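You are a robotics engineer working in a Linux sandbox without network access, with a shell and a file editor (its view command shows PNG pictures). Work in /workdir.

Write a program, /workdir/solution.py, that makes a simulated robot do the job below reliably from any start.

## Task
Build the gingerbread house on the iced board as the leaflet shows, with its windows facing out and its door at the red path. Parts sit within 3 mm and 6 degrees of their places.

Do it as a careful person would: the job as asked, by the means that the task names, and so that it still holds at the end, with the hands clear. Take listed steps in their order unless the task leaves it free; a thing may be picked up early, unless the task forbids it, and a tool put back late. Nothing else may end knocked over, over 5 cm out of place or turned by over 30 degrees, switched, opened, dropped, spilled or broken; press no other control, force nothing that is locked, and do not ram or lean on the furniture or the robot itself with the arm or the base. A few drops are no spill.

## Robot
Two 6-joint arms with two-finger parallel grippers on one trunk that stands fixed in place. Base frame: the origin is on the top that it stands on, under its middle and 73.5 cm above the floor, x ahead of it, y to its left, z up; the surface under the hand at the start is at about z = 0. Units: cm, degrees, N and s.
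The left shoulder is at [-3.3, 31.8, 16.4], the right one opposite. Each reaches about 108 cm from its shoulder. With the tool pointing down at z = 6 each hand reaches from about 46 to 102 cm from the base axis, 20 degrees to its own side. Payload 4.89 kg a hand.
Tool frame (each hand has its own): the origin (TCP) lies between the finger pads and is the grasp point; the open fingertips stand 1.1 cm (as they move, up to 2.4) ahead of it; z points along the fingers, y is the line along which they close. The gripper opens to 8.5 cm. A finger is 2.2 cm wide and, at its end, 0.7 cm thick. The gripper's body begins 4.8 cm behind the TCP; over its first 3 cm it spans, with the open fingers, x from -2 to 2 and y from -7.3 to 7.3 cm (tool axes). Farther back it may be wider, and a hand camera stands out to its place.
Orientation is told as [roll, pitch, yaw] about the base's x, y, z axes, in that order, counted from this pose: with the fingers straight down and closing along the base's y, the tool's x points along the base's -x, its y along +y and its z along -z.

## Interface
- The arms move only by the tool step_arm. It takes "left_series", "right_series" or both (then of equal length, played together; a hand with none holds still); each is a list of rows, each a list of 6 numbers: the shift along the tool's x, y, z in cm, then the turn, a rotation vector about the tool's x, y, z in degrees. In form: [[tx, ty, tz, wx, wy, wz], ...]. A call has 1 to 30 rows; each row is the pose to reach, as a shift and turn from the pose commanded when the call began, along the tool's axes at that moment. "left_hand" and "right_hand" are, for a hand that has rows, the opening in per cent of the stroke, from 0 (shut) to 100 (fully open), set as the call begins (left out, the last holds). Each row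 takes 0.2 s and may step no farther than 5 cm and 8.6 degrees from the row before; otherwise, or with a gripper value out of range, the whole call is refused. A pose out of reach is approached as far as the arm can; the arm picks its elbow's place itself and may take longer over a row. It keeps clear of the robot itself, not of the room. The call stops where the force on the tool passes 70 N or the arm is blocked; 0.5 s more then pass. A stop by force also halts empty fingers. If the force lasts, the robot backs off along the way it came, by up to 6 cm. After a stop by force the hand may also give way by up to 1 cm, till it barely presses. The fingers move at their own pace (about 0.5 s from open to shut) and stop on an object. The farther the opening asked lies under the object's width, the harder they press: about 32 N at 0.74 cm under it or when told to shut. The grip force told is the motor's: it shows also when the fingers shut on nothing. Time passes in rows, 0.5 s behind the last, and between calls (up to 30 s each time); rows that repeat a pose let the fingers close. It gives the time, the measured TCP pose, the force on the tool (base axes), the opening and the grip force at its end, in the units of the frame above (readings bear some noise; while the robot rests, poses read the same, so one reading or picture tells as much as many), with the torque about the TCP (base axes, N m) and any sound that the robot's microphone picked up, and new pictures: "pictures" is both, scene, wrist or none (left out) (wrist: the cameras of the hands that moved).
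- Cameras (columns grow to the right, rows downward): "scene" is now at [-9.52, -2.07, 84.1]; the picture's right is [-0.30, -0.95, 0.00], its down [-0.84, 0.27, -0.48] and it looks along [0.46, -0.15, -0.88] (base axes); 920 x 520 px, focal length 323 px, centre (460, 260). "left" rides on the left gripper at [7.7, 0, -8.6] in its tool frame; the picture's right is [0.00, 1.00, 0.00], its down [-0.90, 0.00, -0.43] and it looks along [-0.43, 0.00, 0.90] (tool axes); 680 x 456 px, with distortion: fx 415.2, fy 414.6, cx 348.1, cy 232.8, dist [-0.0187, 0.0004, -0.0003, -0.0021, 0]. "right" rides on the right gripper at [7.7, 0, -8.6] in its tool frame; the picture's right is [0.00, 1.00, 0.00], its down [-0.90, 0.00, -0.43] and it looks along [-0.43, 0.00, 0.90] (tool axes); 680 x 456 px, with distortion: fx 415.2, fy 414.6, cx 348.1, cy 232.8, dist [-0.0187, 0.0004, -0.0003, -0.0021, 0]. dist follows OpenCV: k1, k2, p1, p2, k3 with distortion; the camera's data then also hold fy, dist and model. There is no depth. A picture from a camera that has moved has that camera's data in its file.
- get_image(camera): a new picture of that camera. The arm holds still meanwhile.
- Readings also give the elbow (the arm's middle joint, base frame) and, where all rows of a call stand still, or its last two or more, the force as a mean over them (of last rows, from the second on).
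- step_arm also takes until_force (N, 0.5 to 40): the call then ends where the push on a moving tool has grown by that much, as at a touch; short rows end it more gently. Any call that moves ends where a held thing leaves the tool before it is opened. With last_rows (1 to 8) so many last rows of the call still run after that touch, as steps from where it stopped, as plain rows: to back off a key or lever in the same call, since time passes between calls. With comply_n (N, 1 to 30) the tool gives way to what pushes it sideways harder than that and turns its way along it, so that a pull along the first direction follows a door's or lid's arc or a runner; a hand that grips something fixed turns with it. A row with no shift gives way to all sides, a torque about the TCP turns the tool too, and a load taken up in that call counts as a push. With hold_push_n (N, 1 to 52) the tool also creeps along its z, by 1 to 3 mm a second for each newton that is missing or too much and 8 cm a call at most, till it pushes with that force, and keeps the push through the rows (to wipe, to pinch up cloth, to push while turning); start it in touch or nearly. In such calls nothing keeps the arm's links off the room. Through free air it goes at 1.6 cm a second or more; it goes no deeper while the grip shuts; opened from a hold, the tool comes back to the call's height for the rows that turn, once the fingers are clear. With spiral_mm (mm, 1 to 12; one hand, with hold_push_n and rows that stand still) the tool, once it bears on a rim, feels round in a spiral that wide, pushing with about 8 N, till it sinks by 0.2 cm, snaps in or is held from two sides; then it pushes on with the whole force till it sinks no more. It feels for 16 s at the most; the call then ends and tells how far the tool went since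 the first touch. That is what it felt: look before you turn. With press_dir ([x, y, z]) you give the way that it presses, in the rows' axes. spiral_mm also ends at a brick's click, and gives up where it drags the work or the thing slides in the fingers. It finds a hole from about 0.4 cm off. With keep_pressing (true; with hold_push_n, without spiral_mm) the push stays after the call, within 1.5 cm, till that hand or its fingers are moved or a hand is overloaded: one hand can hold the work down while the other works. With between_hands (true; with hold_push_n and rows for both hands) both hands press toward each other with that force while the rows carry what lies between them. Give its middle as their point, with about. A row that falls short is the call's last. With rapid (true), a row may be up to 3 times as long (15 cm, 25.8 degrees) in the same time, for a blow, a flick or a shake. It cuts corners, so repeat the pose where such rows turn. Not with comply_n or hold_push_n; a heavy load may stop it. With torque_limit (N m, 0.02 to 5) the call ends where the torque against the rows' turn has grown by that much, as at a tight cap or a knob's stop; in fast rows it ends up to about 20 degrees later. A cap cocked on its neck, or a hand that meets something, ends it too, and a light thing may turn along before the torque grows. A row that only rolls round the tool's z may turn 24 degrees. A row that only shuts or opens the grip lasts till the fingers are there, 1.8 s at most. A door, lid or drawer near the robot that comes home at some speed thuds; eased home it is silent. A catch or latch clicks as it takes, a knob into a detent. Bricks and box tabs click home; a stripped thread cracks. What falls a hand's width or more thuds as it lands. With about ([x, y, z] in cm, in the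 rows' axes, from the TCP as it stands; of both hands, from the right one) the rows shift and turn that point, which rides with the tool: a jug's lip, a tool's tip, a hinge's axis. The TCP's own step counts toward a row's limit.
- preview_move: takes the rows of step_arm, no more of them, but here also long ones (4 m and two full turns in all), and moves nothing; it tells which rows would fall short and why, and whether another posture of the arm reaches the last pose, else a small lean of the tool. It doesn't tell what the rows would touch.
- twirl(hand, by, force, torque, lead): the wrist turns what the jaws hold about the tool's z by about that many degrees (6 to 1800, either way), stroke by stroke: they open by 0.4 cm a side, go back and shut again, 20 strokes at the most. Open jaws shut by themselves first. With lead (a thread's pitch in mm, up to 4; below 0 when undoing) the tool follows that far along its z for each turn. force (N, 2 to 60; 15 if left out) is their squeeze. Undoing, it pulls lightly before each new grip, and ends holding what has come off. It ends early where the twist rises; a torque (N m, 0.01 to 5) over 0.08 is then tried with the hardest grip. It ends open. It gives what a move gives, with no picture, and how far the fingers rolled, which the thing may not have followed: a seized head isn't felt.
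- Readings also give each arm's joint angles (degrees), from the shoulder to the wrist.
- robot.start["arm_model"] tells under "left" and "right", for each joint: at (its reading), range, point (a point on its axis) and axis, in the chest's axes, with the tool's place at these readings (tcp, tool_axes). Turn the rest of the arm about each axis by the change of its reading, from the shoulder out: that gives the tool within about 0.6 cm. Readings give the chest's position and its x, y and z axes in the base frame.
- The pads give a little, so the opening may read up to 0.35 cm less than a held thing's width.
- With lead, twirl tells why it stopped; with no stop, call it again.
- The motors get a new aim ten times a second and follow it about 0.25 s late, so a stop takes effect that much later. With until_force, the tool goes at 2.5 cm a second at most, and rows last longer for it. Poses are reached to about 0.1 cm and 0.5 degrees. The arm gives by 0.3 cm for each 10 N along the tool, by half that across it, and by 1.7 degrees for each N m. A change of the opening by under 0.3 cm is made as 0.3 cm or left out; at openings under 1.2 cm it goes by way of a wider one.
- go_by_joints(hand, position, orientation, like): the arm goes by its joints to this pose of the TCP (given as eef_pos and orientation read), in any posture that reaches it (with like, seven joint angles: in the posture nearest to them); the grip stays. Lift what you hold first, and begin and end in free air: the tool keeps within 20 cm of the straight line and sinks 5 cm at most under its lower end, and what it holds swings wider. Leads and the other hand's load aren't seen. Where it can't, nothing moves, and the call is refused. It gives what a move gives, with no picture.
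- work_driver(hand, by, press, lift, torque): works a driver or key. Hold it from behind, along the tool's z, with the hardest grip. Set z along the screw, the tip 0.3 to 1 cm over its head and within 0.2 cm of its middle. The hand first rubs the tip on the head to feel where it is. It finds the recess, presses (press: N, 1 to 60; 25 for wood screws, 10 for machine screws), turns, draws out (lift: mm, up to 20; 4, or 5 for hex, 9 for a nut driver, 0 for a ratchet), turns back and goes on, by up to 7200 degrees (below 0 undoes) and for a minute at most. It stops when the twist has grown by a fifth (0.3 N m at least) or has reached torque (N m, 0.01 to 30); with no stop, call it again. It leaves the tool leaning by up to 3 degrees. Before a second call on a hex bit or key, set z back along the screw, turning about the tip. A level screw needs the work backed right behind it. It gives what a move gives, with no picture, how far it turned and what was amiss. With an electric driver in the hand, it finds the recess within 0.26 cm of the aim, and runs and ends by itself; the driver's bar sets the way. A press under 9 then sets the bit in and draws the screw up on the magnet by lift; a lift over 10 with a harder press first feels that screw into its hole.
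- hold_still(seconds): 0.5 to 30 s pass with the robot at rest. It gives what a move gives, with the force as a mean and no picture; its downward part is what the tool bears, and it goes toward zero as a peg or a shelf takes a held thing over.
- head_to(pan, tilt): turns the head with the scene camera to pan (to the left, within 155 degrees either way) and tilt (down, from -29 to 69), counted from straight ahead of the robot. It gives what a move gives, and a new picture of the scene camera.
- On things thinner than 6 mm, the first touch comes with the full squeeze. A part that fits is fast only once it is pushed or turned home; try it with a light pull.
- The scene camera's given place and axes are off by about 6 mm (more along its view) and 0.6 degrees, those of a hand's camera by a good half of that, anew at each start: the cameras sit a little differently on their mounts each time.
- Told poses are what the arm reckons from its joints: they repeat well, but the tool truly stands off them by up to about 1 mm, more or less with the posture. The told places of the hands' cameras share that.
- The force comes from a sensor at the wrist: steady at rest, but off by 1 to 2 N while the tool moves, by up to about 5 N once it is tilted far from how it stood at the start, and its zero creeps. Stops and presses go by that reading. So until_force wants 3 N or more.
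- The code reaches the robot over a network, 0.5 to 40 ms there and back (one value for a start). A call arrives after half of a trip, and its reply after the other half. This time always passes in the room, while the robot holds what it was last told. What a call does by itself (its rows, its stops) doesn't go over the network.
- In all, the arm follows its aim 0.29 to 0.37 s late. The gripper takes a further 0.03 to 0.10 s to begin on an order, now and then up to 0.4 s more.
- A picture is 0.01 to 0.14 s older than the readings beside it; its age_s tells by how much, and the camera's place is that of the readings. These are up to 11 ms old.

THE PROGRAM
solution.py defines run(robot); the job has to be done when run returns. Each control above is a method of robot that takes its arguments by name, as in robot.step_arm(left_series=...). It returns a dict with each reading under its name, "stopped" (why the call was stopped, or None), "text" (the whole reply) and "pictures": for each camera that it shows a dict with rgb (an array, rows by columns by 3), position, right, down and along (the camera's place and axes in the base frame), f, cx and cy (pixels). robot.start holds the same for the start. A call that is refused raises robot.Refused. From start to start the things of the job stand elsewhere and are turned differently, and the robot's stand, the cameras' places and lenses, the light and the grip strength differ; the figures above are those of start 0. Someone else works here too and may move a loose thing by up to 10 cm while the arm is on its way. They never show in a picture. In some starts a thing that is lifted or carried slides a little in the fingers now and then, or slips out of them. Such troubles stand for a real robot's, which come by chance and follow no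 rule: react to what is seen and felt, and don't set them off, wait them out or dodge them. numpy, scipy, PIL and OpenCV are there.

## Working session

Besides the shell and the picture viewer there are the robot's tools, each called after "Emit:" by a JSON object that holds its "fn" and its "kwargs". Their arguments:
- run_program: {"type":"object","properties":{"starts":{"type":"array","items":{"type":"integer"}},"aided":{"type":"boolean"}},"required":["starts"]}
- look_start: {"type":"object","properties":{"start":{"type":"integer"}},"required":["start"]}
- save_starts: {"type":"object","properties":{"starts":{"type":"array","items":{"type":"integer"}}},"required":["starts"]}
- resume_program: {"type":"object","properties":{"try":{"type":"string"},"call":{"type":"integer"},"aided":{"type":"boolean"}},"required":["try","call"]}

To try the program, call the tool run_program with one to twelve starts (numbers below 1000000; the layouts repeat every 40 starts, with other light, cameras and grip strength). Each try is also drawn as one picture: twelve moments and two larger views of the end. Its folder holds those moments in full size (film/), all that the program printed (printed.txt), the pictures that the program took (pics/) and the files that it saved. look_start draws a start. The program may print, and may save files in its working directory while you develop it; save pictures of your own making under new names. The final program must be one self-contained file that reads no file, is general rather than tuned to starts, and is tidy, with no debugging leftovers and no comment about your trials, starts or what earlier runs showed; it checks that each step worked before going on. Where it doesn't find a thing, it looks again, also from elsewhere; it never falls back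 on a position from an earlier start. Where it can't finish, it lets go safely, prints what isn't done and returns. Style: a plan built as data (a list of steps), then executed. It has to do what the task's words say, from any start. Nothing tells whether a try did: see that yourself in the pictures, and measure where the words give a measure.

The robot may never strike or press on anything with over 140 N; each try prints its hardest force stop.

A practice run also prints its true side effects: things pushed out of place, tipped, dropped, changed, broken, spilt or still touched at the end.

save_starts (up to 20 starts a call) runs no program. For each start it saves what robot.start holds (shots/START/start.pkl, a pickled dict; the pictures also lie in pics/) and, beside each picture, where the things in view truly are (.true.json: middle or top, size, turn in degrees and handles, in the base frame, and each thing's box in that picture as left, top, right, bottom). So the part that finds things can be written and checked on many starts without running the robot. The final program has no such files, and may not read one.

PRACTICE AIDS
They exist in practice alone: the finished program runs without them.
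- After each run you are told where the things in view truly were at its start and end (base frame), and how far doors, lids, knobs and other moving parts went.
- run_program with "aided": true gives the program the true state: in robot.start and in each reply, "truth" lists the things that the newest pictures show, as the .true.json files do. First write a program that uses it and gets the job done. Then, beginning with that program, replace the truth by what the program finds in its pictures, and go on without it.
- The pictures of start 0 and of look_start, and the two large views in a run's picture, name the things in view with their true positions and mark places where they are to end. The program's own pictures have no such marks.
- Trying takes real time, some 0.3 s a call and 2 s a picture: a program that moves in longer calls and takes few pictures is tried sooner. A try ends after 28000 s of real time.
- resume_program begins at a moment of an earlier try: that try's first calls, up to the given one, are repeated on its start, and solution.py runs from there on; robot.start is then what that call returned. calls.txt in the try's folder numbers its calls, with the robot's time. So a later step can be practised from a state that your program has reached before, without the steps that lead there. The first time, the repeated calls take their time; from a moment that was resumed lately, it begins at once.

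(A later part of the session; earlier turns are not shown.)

```bash
cd /workdir && ls && wc -l src/*.py && cat src/a_geometry.py src/b_kit.py
```

```text
dev
pics
runs
shots
solution.py
src
start0
  136 src/a_geometry.py
  187 src/b_kit.py
  296 src/c_vision.py
  260 src/d_motion.py
   94 src/e_plan.py
  102 src/f_site.py
  346 src/g_builder.py
 1421 total
"""Builds the gingerbread house on the iced board. Units: cm, degrees, N, s."""
from copy import copy
from dataclasses import dataclass, replace
from itertools import chain, product

import cv2
import numpy as np
from scipy.ndimage import map_coordinates, uniform_filter1d
from scipy.spatial.transform import Rotation

# ------------------------------------------------------------------ geometry

X, Y, Z = np.eye(3)
DOWN = np.diag([-1.0, 1.0, -1.0])   # the tool's axes at orientation [0, 0, 0]


class Setback(Exception):
    """Something did not work out; the step may be tried again."""


def pose(place=(0, 0, 0), axes=np.eye(3)):
    frame = np.eye(4)
    frame[:3, :3], frame[:3, 3] = axes, place
    return frame


def shift(x=0.0, y=0.0, z=0.0):
    return pose((x, y, z))


def turn(axis, degrees=1.0):
    return pose(axes=cv2.Rodrigues(np.radians(degrees) * np.asarray(axis, float))[0])


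def inverse(frame):
    return pose(-frame[:3, :3].T @ frame[:3, 3], frame[:3, :3].T)


def apply(frame, points):
    return np.asarray(points, float) @ frame[:3, :3].T + frame[:3, 3]


def from_row(row):
    """The pose that a shift and a rotation vector stand for."""
    return shift(*row[:3]) @ turn(row[3:6])


def to_row(frame):
    return np.r_[frame[:3, 3], Rotation.from_matrix(frame[:3, :3]).as_rotvec(degrees=True)]


def apart(first, second):
    """The distance and the angle between two poses."""
    row = to_row(inverse(first) @ second)
    return np.linalg.norm(row[:3]), np.linalg.norm(row[3:])


def heading(frame):
    return np.degrees(np.arctan2(frame[1, 0], frame[0, 0]))


def unit(vectors):
    return vectors / np.maximum(np.linalg.norm(vectors, axis=-1, keepdims=True), 1e-12)


def rectangle(half_x, half_y, x=0.0, y=0.0):
    return np.array([[-1, -1], [1, -1], [1, 1], [-1, 1]]) * [half_x, half_y] + [x, y]


def ellipse(half_x, half_y, x=0.0, y=0.0, corners=16):
    angles = np.arange(corners) * 2 * np.pi / corners
    scale = 2 / (1 + np.cos(np.pi / corners))
    return np.c_[np.cos(angles), np.sin(angles)] * [half_x, half_y] * scale + [x, y]


def rounded(half_x, half_y, radius, steps=6):
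    angles = np.radians([90 * (quarter + i / steps) for quarter in range(4) for i in range(steps + 1)])
    middles = np.repeat([[1, 1], [-1, 1], [-1, -1], [1, -1]], steps + 1, axis=0)
    return middles * [half_x - radius, half_y - radius] + radius * np.c_[np.cos(angles), np.sin(angles)]


def mirrored(half):
    """An outline from its half at x >= 0."""
    return np.array(list(half) + [(-x, y) for x, y in reversed(half) if x > 0])


class Prism:
    """An outline, with any holes, drawn out along the z axis of a frame."""

    def __init__(self, colour, loops, low, high, frame=np.eye(4), sharp=True):
        self.colour, self.low, self.high, self.frame, self.sharp = colour, low, high, frame, sharp
        self.first = np.vstack(loops)
        self.side = np.vstack([np.roll(loop, -1, axis=0) - loop for loop in loops])
        least, most = np.r_[self.first.min(0), low], np.r_[self.first.max(0), high]
        self.middle, self.radius = (least + most) / 2, np.linalg.norm(most - least) / 2

    def hit(self, eye, rays):
        """How far each ray goes till it meets the solid."""
        caps = (np.array([[self.low], [self.high]]) - eye[2]) / (rays[:, 2] + 1e-12)
        near, far = np.maximum(caps.min(0), 0), caps.max(0)
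        across = np.c_[rays[:, 1] + 1e-9, -rays[:, 0]]
        offset, slant = self.first - eye[:2], across @ -self.side.T + 1e-15
        share = across @ offset.T / slant
        reach = (offset[:, 0] * self.side[:, 1] - offset[:, 1] * self.side[:, 0]) / slant
        crossing = (share >= 0) & (share < 1) & (reach > near[:, None])
        way = np.where(crossing.sum(1) % 2, near, np.where(crossing, reach, np.inf).min(1))
        return np.where(way <= far, way, np.inf)

    def edges(self, eye, spacing):
        """Points on the solid's edges, and the edges' directions there."""
        flat = np.c_[self.side, np.zeros(len(self.side))]
        foot, head = (np.c_[self.first, np.full(len(flat), z)] for z in (self.low, self.high))
        starts, spans = np.vstack([foot, head, foot]), np.vstack([flat, flat, head - foot])
        counts = np.ceil(np.linalg.norm(spans, axis=1) / spacing).astype(int)
        shares = np.concatenate([(np.arange(count) + 0.5) / count for count in counts])
        spans = np.repeat(spans, counts, axis=0)
        return np.repeat(starts, counts, axis=0) + shares[:, None] * spans, unit(spans)


class Ball:
    def __init__(self, colour, radius, place=(0, 0, 0), sharp=True):
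        self.colour, self.radius, self.sharp = colour, radius, sharp
        self.frame, self.middle = pose(place), np.zeros(3)

    def hit(self, eye, rays):
        nearest = -rays @ eye
        room = self.radius ** 2 - eye @ eye + nearest ** 2
        return np.where(room > 0, nearest - np.sqrt(np.abs(room)), np.inf)

    def edges(self, eye, spacing):
        """Points on the ball's rim as the eye sees it, and the rim's directions there."""
        toward, lean = unit(eye), self.radius / np.linalg.norm(eye)
        side = unit(np.cross(toward, [0.3, 0.5, 0.8]))
        angles = np.arange(0, 2 * np.pi, spacing / self.radius)[:, None]
        outward = np.cos(angles) * side + np.sin(angles) * np.cross(toward, side)
        return self.radius * (outward * np.sqrt(1 - lean ** 2) + toward * lean), np.cross(toward, outward)


# ------------------------------------------------------------------- the kit

# Each colour's brightness, redness and blueness: logarithms, counted from the table's.
COLOURS = {
    "table": (-0.15, 0, 0), "white": (0.2, 0.15, -0.135), "dark": (-0.95, 0.07, -0.05),
    "brown": (-0.7, 0.55, -0.51), "wood": (-0.2, 0.31, -0.36), "pink": (-0.25, 0.52, 0.04),
    "red": (-1.15, 0.85, -0.08), "green": (-0.45, -0.38, -0.66), "orange": (-0.15, 0.65, -1.0),
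    "yellow": (-0.35, 0.38, -0.95),
}
COLOUR = {name: index for index, name in enumerate(COLOURS)}

UPRIGHT = turn(X, 90)               # stands an outline on its foot, its face toward -y
SLOPE = 40.0                        # of the roof
APEX = 5.0 + 5.4 * np.tan(np.radians(SLOPE))
FLOOR = 1.4                         # height of the grooves' floor
TAB = 4.08                          # from a gable's apex to the middle of its tabs
KNOB = -0.31                        # from a roof's middle to its holes and knob, toward the eave
STICK = 4.3                         # from the lollipop's middle to its tip


@dataclass(eq=False)
class Shape:
    """What a thing looks like, and the room that it takes."""
    solids: list
    key: str                        # the colours to seek it by
    spot: tuple                     # the middle of those colours
    area: tuple                     # the least and most of them that a view from above shows
    blocks: list                    # (low corner, high corner, frame) of boxes that hold it
    period: float = 360             # it looks the same after this turn about z


def block(half_x, half_y, low, high, x=0.0, y=0.0, frame=np.eye(4)):
    return np.array([x - half_x, y - half_y, low]), np.array([x + half_x, y + half_y, high]), frame


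def plate(colour, loops, half=0.3, sharp=True):
    return Prism(colour, loops, -half, half, UPRIGHT, sharp)


def icing(colour, outline, height=0.04):
    """A picture on the face of an upright plate."""
    return Prism(colour, [outline], 0.3, 0.3 + height, UPRIGHT, sharp=False)


def window(half, x, z):
    return [icing("white", rectangle(half, half, x, z), 0.06),
            icing("yellow", rectangle(half - 0.17, half - 0.17, x, z), 0.07)]


def ribbon(points, half):
    points = np.asarray(points, float)
    along = unit(np.gradient(points, axis=0))
    return np.vstack([points + along[:, ::-1] * [half, -half], (points - along[:, ::-1] * [half, -half])[::-1]])


def slope_frame(side):
    """On a gable's slope at its tab: x down the slope, z out of it."""
    return turn(Z, 90 - 90 * side) @ shift(z=APEX) @ turn(Y, SLOPE) @ shift(x=TAB)


def wall_shape():
    outline = mirrored([(5.8, 0), (5.8, 6), (4.5, 6), (4.35, 5.7), (4.35, 2.77), (3.65, 2.77),
                        (3.65, 5.7), (3.5, 6)])
    solids = [plate("brown", [outline]), icing("white", rectangle(3.25, 0.15, 0, 1.3), 0.1),
              *window(0.97, -1.7, 3.25), *window(0.97, 1.7, 3.25)]
    return Shape(solids, "brown", (0, 0, 3), (5, 150), [block(5.8, 0.3, 0, 6)])


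def gable_shape(height, front):
    tab = apply(slope_frame(1), [(0.6, 0, 0), (0.6, 0, 0.75), (0.37, 0, 1), (-0.37, 0, 1),
                                 (-0.6, 0, 0.75), (-0.6, 0, 0)])[:, ::2]
    outline = mirrored([(3.1, 0), (3.25, 0.35), (3.25, 2.8), (3.95, 2.8), (3.95, 0.35), (4.1, 0), (5.4, 0),
                        (5.4, 5), *map(tuple, tab), (0.3, APEX - 0.25), (0.3, height - 0.2), (0.15, height)])
    trim = icing("white", ribbon([(-4.1, 5), (0, 8.5), (4.1, 5)], 0.2), 0.1)
    blocks = [block(5.4, 0.3, 0, 5), block(0.3, 0.3, 5, height)]
    for side in (1, -1):
        blocks += [block(3.5, 0.3, -4, 0, -0.55, frame=slope_frame(side)),
                   block(0.6, 0.3, 0, 1, frame=slope_frame(side))]
    return Shape([plate("brown", [outline]), trim, *front], "brown", (0, 0, 4), (5, 200), blocks)


def roof_shape():
    holes = [rectangle(0.68, 0.41, KNOB, y) for y in (-4, 4)]
    along = np.linspace(-5.45, 5.45, 25)
    wave = 0.7 * np.abs(np.sin(along * np.pi / 1.817))
    solids = [Prism("brown", [rectangle(3.4, 5.78), *holes], 0, 0.6),
              Prism("green", [ellipse(0.78, 0.78, KNOB, corners=10)], 0.6, 1.6, sharp=False),
              Ball("green", 0.74, (KNOB, 0, 1.5), sharp=False)]
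    solids += [Prism("white", [ribbon(np.c_[x + wave, along], 0.09)], 0.6, 0.74, sharp=False)
               for x in (-2.66, 0.94, 2.34)]
    blocks = [block(3.4, 5.8, 0, 0.6), block(0.8, 0.8, 0.6, 2.2, KNOB)]
    return Shape(solids, "green", (KNOB, 0, 1.5), (0.8, 9), blocks)


def wafer_shape():
    solids = [Prism("pink", [rectangle(1.1, 5.6), rectangle(0.4, 0.4, 0, 4), rectangle(0.4, 0.4, 0, -4)], 0, 1.5)]
    solids += [Ball("white", 0.22, (0, 0.8 * i, 1.5), sharp=False) for i in range(-3, 4)]
    return Shape(solids, "pink", (0, 0, 1), (6, 70), [block(1.1, 5.6, 0, 1.5)], 180)


def chimney_shape():
    solids = [Prism("red", [rectangle(1, 1)], 0, 2.6), Prism("white", [rounded(1.03, 1.03, 0.2, 2)], 2.6, 2.95)]
    return Shape(solids, "red pink", (0, 0, 1.2), (0.4, 16), [block(1, 1, 0, 3)], 90)


def tree_shape():
    crown = [(2.1, 1.35), (1.05, 3.15), (1.65, 3.15), (0.62, 4.8), (1.2, 4.8), (0, 6.6)]
    needles = mirrored([(0.92 * x, 3.4 + 0.95 * (z - 3.4)) for x, z in crown])
    solids = [plate("brown", [mirrored([(0.8, 0), (0.8, 1.35), *crown])]), plate("green", [needles], 0.33, False)]
    blocks = [block(2.1, 0.3, 1.35, 3.5), block(1.3, 0.3, 0, 6.6)]
    return Shape(solids, "green", (0, 0, 3.3), (1, 25), blocks, 180)


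def lollipop_shape():
    solids = [Ball("orange", 1.1), Prism("white", [ellipse(1.1, 1.1)], -0.17, 0.17, sharp=False),
              Prism("white", [ellipse(0.22, 0.22, corners=10)], -STICK, -1)]
    return Shape(solids, "orange brown", (0, 0, 0), (0.8, 12), [block(0.9, 0.9, -1, 1), block(0.25, 0.25, -STICK, -1)])


def board_shape():
    half = 0.37
    quarter = [(3.6 - half, 4 + half), (3.6 - half, 5.845), (3.6 + half, 5.845), (3.6 + half, 4 + half),
               (5.5, 4 + half), (5.5, 4 - half), (3.6 + half, 4 - half)]
    grooves = mirrored(quarter + [(x, -y) for x, y in reversed(quarter)])
    holes = [grooves, rectangle(3.6 - half, 4 - half), rectangle(0.855, half, -9, -4.5),
             rectangle(0.855, half, 9, 3), ellipse(0.26, 0.26, 8.5, -5.8, 8)]
    solids = [Prism("dark", [rectangle(12.5, 9)], 0, FLOOR, sharp=False),
              Prism("white", [rounded(11.8, 8.3, 2), *holes], FLOOR, 2.08)]
    solids += [Prism("red", [ellipse(0.81, 0.455, x, y)], 2.08, 2.14)
               for x, y in ((0, -5.2), (-0.3, -6.4), (0.2, -7.6))]
    return Shape(solids, "white", (0, 0, 2), (100, np.inf), [block(12.5, 9, 0, 2.1)])


def leaflet_shape():
    lean = shift(y=-9.65) @ turn(X, -27)
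    solids = [Prism("white", [rectangle(21, 0.15, 0, 0.15)], 0, 29.7, lean)]
    blocks = [block(21, 0.3, 0, 29.7, y=0.3, frame=lean), block(21, 9.65, 0, 0.4),
              block(21, 5, 0, 18, y=4.65), block(21, 7, 0, 9, y=2.65)]
    return Shape(solids, "white", tuple(apply(lean, (0, 0, 4))), (150, np.inf), blocks)


def rack_shape(outline, holes, key, spot, area):
    solids = [Prism("wood", [outline, *holes], 0.4, 1.6), Prism("wood", [outline], 0, 0.4)]
    return Shape(solids, key, spot, area, [block(*outline.max(0), 0, 1.6)])


def loaded(holder, contents):
    """The shape of a rack or the board with parts, given as (shape, pose), on it."""
    whole = replace(holder, solids=list(holder.solids), blocks=list(holder.blocks))
    for shape, place in contents:
        whole.blocks += [(low, high, place @ frame) for low, high, frame in shape.blocks]
        for solid in shape.solids:
            whole.solids.append(copy(solid))
            whole.solids[-1].frame = place @ solid.frame
    return whole


WALL, ROOF, WAFER, CHIMNEY = wall_shape(), roof_shape(), wafer_shape(), chimney_shape()
TREE, LOLLIPOP, BOARD, LEAFLET = tree_shape(), lollipop_shape(), board_shape(), leaflet_shape()
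ARCH = mirrored([(1, 0), (1, 0.68), (0.85, 0.85), (0.5, 0.97), (0, 1)])
DOOR_GABLE = gable_shape(11.0, [icing("white", ARCH * [1.42, 3.9] + [0, 0.85], 0.06),
                                icing("red", ARCH * [1.22, 3.72] + [0, 0.85], 0.07),
                                icing("white", ellipse(0.6, 0.6, 0, 6.3, 8), 0.06)])
WINDOW_GABLE = gable_shape(12.3, window(1.5, 0, 4.15))
PLATE_RACK = rack_shape(rounded(6.6, 10.5, 0.5, 2), [rectangle(6, 0.4, 0, y) for y in (-9, -3, 3, 9)],
                        "brown wood", (0, 0, 2), (15, np.inf))
TREE_RACK = rack_shape(rounded(8.9, 1.5, 0.5, 2), [rectangle(0.9, 0.37, x) for x in (0, -6.8)],
                       "green", (0, 0, 3.7), (1, 25))


def finger_solids(width):
    """The fingers as the hand's camera sees them, drawn a little large."""
    tip, pad = fingertip(width) + 0.25, width / 2
    outline = np.array([(pad - 0.05, tip), (pad + 1, tip), (pad + 1.7, tip - 0.6), (pad + 1.7, tip - 4),
                        (pad + 3.8, tip - 4.2), (8, -8), (pad - 0.05, -8)])
    knuckle = np.array([(pad + 0.1, tip - 4), (pad + 3.8, tip - 4.2), (8, -8), (0, -8), (0, -5),
                        (min(pad, 1.5), -5)])
    sideways = pose(axes=np.c_[Y, Z, X])
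    return [Prism(None, [loop * [side, 1]], -half, half, sideways)
            for side in (1, -1) for loop, half in ((outline, 1.3), (knuckle, 2.0))]


def fingertip(width):
    """How far the fingertips stand ahead of the TCP at this opening."""
    return np.interp(width, [0, 2.1, 4.2, 6.4, 8.5], [2.45, 2.45, 2.25, 1.85, 1.15])
```

```bash
cd /workdir && cat src/c_vision.py
```

```text
# -------------------------------------------------------------------- vision

PALETTE = np.array(list(COLOURS.values()))
SPREAD = np.array([0.45, 0.1, 0.1])       # how much brightness, redness and blueness vary


class Picture:
    """A picture without distortion, and the camera that took it."""

    def __init__(self, data):
        self.lens = np.array([[data["f"], 0, data["cx"]], [0, data.get("fy", data["f"]), data["cy"]], [0, 0, 1]])
        axes = np.c_[data["right"], data["down"], data["along"]]
        self.camera = pose(data["position"], Rotation.from_matrix(axes).as_matrix())
        self.rgb = cv2.undistort(np.asarray(data["rgb"], np.float32), self.lens, data.get("dist", np.zeros(5)))
        self.size = np.array(self.rgb.shape[1::-1])
        red, green, blue = np.log(cv2.GaussianBlur(self.rgb, (0, 0), 0.7) + 6).transpose(2, 0, 1)
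        self.tone = np.dstack([green, red - green, blue - green])
        self.table, self.tint = self.table_tone()
        self.cover = []                     # the robot's own fingers, as (solids, pose)
        self.known_chances = None

    def table_tone(self):
        """The size and the tone of the largest bluish area."""
        tones = self.tone[::4, ::4].reshape(-1, 3)
        middle = np.array([5.05, -0.13, 0.075])
        for width in (0.1, 0.07, 0.04, 0.04):
            near = (np.abs(tones - middle) < [0.7, width, width]).all(1)
            middle = np.median(tones[near], axis=0) if near.sum() > 200 else middle
        return near.sum(), middle

    def chances(self):
        """For each pixel, how likely each colour is."""
        if self.known_chances is None:
            costs = [cv2.transform(cv2.transform(self.tone, likeness(tone, self.tint)) ** 2, np.ones((1, 3)))
                     for tone in PALETTE]
            weights = np.exp(-0.5 * np.dstack(costs))
            self.known_chances = (weights / (weights.sum(2, keepdims=True) + 1e-3)).astype(np.float16)
        return self.known_chances

    def pixels(self, points, camera=None):
        seen = apply(inverse(self.camera if camera is None else camera), points.reshape(-1, 3)) @ self.lens.T
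        return (seen[:, :2] / np.maximum(seen[:, 2:], 1e-3)).reshape(*points.shape[:-1], 2)

    def rays(self, pixels):
        return unit(np.c_[pixels, np.ones(len(pixels))] @ np.linalg.inv(self.lens).T) @ self.camera[:3, :3].T

    def on_level(self, pixels, height):
        rays = self.rays(pixels)
        return self.camera[:3, 3] + rays * ((height - self.camera[2, 3]) / np.minimum(rays[:, 2:], -1e-3))

    def holds(self, pixels, border=3):
        return ((pixels > border) & (pixels < self.size - 1 - border)).all(-1)

    def cast(self, pixels, scene):
        """The distance, colour and index of what each pixel shows, of a scene of (solids, pose)."""
        rays, eye = self.rays(pixels), self.camera[:3, 3]
        depth, colour, owner = np.full(len(rays), np.inf), np.zeros(len(rays), int), np.full(len(rays), -1)
        for index, (solids, place) in enumerate(scene + self.cover):
            for solid in solids:
                back = inverse(place @ solid.frame)
                start, ways = apply(back, eye), rays @ back[:3, :3].T
                toward = solid.middle - start
                near = np.flatnonzero(toward @ toward - (ways @ toward) ** 2 < solid.radius ** 2)
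                if len(near):
                    way = solid.hit(start, ways[near])
                    first = way < depth[near]
                    near = near[first]
                    depth[near], colour[near], owner[near] = way[first], COLOUR.get(solid.colour, -1), index
        return depth, colour, owner


def likeness(tone, tint):
    """Maps a pixel's tone to its deviations from a colour; strong colours vary more, most of all in strength."""
    strength = np.linalg.norm(tone[1:])
    red, blue = tone[1:] / strength if strength else (1, 0)
    scale = np.array([[1 / 0.42, 0, 0], [0, red, blue], [0, -blue, red]])
    scale[1:] /= [[0.055 + 0.2 * strength], [0.045 + 0.09 * strength]]
    return np.c_[scale, -scale @ (tint + tone)]


def corners(shape):
    return np.vstack([apply(frame, list(product(*zip(low, high)))) for low, high, frame in shape.blocks])


def template(picture, shape, place, others=(), count=900):
    """Points on the thing and on the table just round it, with the colours that they should show."""
    outline = picture.pixels(apply(place, corners(shape)))
    low, high = outline.min(0), outline.max(0)
    rim = np.clip(0.15 * (high - low).min(), 4, 25)
    low, high = np.maximum(low - rim, 0), np.minimum(high + rim, picture.size)
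    if (high - low < 3).any():
        return np.zeros((0, 3)), np.zeros(0, int)
    step = max(0.9, np.sqrt((high - low).prod() / count))
    grid = np.stack(np.meshgrid(*(np.arange(a, b, step) for a, b in zip(low, high))), -1)
    pixels = grid.reshape(-1, 2)
    depth, colour, owner = picture.cast(pixels, [(shape.solids, place), *others])
    reach = 2 * int(np.ceil(rim / step)) + 1
    near = cv2.dilate((owner == 0).reshape(grid.shape[:2]).astype(np.uint8), np.ones((reach, reach))).ravel()
    keep = (near > 0) & (owner <= 0)
    points = np.where(owner[keep, None] == 0,
                      picture.camera[:3, 3] + picture.rays(pixels[keep]) * np.minimum(depth[keep, None], 1e4),
                      picture.on_level(pixels[keep], 0))
    return points, colour[keep]


def agreement(picture, points, colours, shifts=np.zeros((1, 3))):
    """From 0 to 1, how well the picture shows the template at each shift."""
    counts = np.bincount(colours, minlength=len(COLOURS))
    if counts[1:].sum() < 8:
        return np.zeros(len(shifts))
    weights = counts[colours] ** -0.5
    pixels = np.rint(picture.pixels(points + shifts[:, None])).astype(int)
    columns, rows = np.clip(pixels, 0, picture.size - 1).transpose(2, 0, 1)
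    return (picture.chances()[rows, columns, colours] * picture.holds(pixels, 0)) @ weights / weights.sum()


def seeds(picture, shape, others, region):
    """Places in the region where the picture shows about as much of the shape's key colour as the shape has."""
    mask = (picture.chances()[..., [COLOUR[name] for name in shape.key.split()]].sum(2) > 0.4).astype(np.uint8)
    _, labels, stats, pixels = cv2.connectedComponentsWithStats(cv2.dilate(mask, np.ones((3, 3))))
    patches = np.arange(len(stats))
    if shape.area[1] == np.inf:             # its colour may run into its surroundings
        pixels = picture.pixels(region.grid(6, shape.spot[2]))
        pixels = pixels[picture.holds(pixels)]
        patches = labels[pixels[:, 1].astype(int), pixels[:, 0].astype(int)]
    spots = picture.on_level(pixels, shape.spot[2])
    scale = np.linalg.norm(spots - picture.camera[:3, 3], axis=1) / picture.lens[0, 0]
    areas = stats[patches, cv2.CC_STAT_AREA] * scale ** 2
    fitting = (patches > 0) & (areas > shape.area[0]) & (areas < shape.area[1]) & region.holds(spots)
    return spots[fitting][picture.cast(pixels[fitting], list(others))[2] < 0]


@dataclass
class Region:
    """A rectangle on the table."""
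    frame: np.ndarray
    low: tuple
    high: tuple

    def holds(self, points):
        local = apply(inverse(self.frame), points)[..., :2]
        return ((local >= self.low) & (local <= self.high)).all(-1)

    def grid(self, spacing, height=0.0):
        lines = [np.arange(low + spacing / 2, high, spacing) for low, high in zip(self.low, self.high)]
        return apply(self.frame, list(product(*lines, [0]))) * [1, 1, 0] + height * Z


def search(picture, shape, rests, region, others=()):
    """Where in the region the picture may show the shape: (agreement, pose), the best first."""
    def best_near(place, span, count):
        steps = np.linspace(-span, span, 7)
        shifts = np.array(list(product(steps, steps, [0])))
        marks = agreement(picture, *template(picture, shape, place, others, count), shifts)
        return marks.max(), pose(shifts[marks.argmax()]) @ place

    rough, found, size = [], [], min(np.ptp(corners(shape), axis=0).max(), 25)
    for spot in seeds(picture, shape, others, region):
        tries = [best_near(shift(*(spot - apply(place, shape.spot))[:2]) @ place, 0.3 + size / 9, 400)
                 for place in rests]
        rough += sorted(tries, key=lambda pair: -pair[0])[:4]
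    for mark, place in sorted(rough, key=lambda pair: -pair[0])[:12]:
        for scale in (1, 0.5, 0.25) if mark > 0.25 else ():
            pivot = pose(apply(place, shape.spot))
            mark, place = max((best_near(pivot @ turn(Z, yaw * scale) @ inverse(pivot) @ place,
                                         scale * (0.2 + size / 18), 900) for yaw in (0, -7, 7)),
                              key=lambda pair: pair[0])
        found.append((mark, place))
    return sorted(found, key=lambda pair: -pair[0])


def borders(picture, shape, place, others):
    """The thing's edges that part two colours in this view: points, pixels, normals and the colours."""
    eye = picture.camera[:3, 3]
    spacing = 5 * np.linalg.norm(apply(place, shape.spot) - eye) / picture.lens[0, 0]
    points, along = [], []
    for solid in shape.solids:
        if solid.sharp:
            spots, ways = solid.edges(apply(inverse(place @ solid.frame), eye), spacing)
            points.append(apply(solid.frame, spots))
            along.append(ways @ solid.frame[:3, :3].T)
    points, along = np.vstack(points), np.vstack(along)
    pixels = picture.pixels(apply(place, points))
    normals = unit(picture.pixels(apply(place, points + 0.01 * along)) - pixels)[:, ::-1] * [1, -1]
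    scene = [(shape.solids, place), *others]
    keep = picture.holds(pixels, 6)
    keep[keep] = (picture.cast(pixels[keep], scene)[0]
                  > np.linalg.norm(apply(place, points[keep]) - eye, axis=1) - 0.03)
    points, pixels, normals = points[keep], pixels[keep], normals[keep]
    probes = pixels + np.array([-2.2, -0.2, 0.2, 2.2])[:, None, None] * normals
    far_a, a, b, far_b = picture.cast(probes.reshape(-1, 2), scene)[1].reshape(4, -1)
    keep = (a != b) & (a == far_a) & (b == far_b) & (np.minimum(a, b) >= 0)
    return points[keep], pixels[keep], normals[keep], a[keep], b[keep]


def find_borders(picture, pixels, normals, before, after, reach):
    """How far along its normal each border truly lies, and whether it shows at all."""
    steps = np.arange(-reach - 4, reach + 4.1, 0.5)
    line = pixels[:, None] + steps[:, None] * normals[:, None]

    def read(image):
        return np.stack([map_coordinates(image[..., channel], [line[..., 1], line[..., 0]], order=1, mode="nearest")
                         for channel in range(3)], -1)

    change = PALETTE[after] - PALETTE[before]
    probe = change / SPREAD ** 2
    tones = read(picture.tone) - (picture.tint + PALETTE[before])[:, None]
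    profile = (tones * probe[:, None]).sum(2) / (change * probe).sum(1)[:, None]
    profile = uniform_filter1d(np.clip(profile, -0.4, 1.4), 3, axis=1)
    rise = (profile[:, 8:] - profile[:, :-8])[:, 4:-4]
    best = (np.minimum(rise, 1.2) - 0.25 * np.abs(steps[8:-8]) / reach).argmax(1)
    rows, middle = np.arange(len(best)), best + 8
    window = read(picture.rgb)[rows[:, None], middle[:, None] + np.arange(-8, 9)]
    contrast = window[:, 12:15].mean(1) - window[:, 2:5].mean(1)
    slope = uniform_filter1d(((window[:, 2:] - window[:, :-2]) * contrast[:, None]).sum(2), 3, axis=1)
    peak = 3 + slope[:, 3:-3].argmax(1)
    left, top, right = (slope[rows, peak + i] for i in (-1, 0, 1))
    fine = np.clip(0.5 * (left - right) / np.minimum(left - 2 * top + right, -1e-6), -1, 1)
    return steps[middle] + 0.5 * (peak - 7 + fine), rise[rows, best] > 0.3


@dataclass
class Fit:
    values: np.ndarray
    doubt: np.ndarray               # the values' standard deviations
    share: float                    # of the expected borders, how many lie where they should
    count: int


def fit_views(shape, pictures, layout, doubt, slack, others=()):
    """Fits values, expected near zero within their doubts, so that the shape's borders match the pictures.

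    layout(values) gives for each picture the thing's pose and the camera's; slack is how many cm
    the borders may be off at first.
    """
    doubt = np.maximum(np.asarray(doubt, float), 1e-4)
    values, share, count = np.zeros(len(doubt)), 0.0, 0
    stiffness = np.diag(doubt ** -2)
    place, camera = layout(values)[0]
    reach = slack * pictures[0].lens[0, 0] / np.linalg.norm(apply(place, shape.spot) - camera[:3, 3])
    for reach in [round(reach / 1.8 ** i) for i in range(6) if reach / 1.8 ** i > 3.5] + [3, 2]:
        marks, count = [], 0
        for picture, (place, camera) in zip(pictures, layout(values)):
            picture = copy(picture)
            picture.camera = camera
            points, pixels, normals, before, after = borders(picture, shape, place, others)
            offsets, shown = find_borders(picture, pixels, normals, before, after, reach)
            marks.append((points[shown], (pixels + offsets[:, None] * normals)[shown], normals[shown]))
            count += len(points)

        def misses(trial):
            return np.concatenate([((picture.pixels(apply(place, points), camera) - goals) * normals).sum(1)
                                   for picture, (place, camera), (points, goals, normals)
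                                   in zip(pictures, layout(trial), marks)])

        miss = misses(values)
        slopes = np.array([(misses(values + nudge) - miss) / 1e-3 for nudge in 1e-3 * np.eye(len(values))]).T
        for tolerance in np.array([0.6, 0.4, 0.25, 0.25]) * reach:
            weights = 1 / (1 + (miss / tolerance) ** 2) ** 2 / (0.5 * reach) ** 2
            stiffness = slopes.T @ (slopes * weights[:, None]) + np.diag(doubt ** -2)
            values = values - np.linalg.solve(stiffness, slopes.T @ (weights * miss) + values / doubt ** 2)
            miss = misses(values)
        share = (np.abs(miss) < 1.2).sum() / max(count, 12)
    return Fit(values, np.sqrt(np.diag(np.linalg.inv(stiffness))), share, count)


def fit_pose(shape, pictures, place, doubt, slack, others=(), axes=None):
    """Refines a pose. The doubts are those of a shift and turn in the given frame, else on the table."""
    axes = pose(place[:3, 3]) if axes is None else axes
    rest = inverse(axes) @ place
    fit = fit_views(shape, pictures, lambda row: [(axes @ from_row(row) @ rest, each.camera) for each in pictures],
                    doubt, slack, others)
    return axes @ from_row(fit.values) @ rest, fit


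def identify(picture, shape, rests, region, others=()):
    """The likeliest pose of the shape in the region, and from 0 to 1 how well the picture bears it out."""
    best, tried = (None, 0.0), []
    for mark, place in search(picture, shape, rests, region, others):
        if len(tried) < 4 and mark > 0.3 and all((np.array(apart(place, old)) > (1.5, 20)).any() for old in tried):
            tried.append(place)
            slack = 0.02 * np.linalg.norm(place[:3, 3] - picture.camera[:3, 3])
            place, fit = fit_pose(shape, [picture], place, (1, 1, 0.4 * slack, 0.4, 0.4, 5), slack, others)
            mark = fit.share * agreement(picture, *template(picture, shape, place, others, 2500))[0]
            best = max(best, (place, mark * in_view(picture, shape, place, others)), key=lambda pair: pair[1])
    return best


def in_view(picture, shape, place, others):
    """1 where at least half of the thing's outline lies in plain view, else less."""
    points = apply(place, corners(shape))
    pixels = picture.pixels(points)
    clear = picture.cast(pixels, list(others))[0] > np.linalg.norm(points - picture.camera[:3, 3], axis=1) - 1
    return min(1.0, 2 * np.mean(picture.holds(pixels) & clear))
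```

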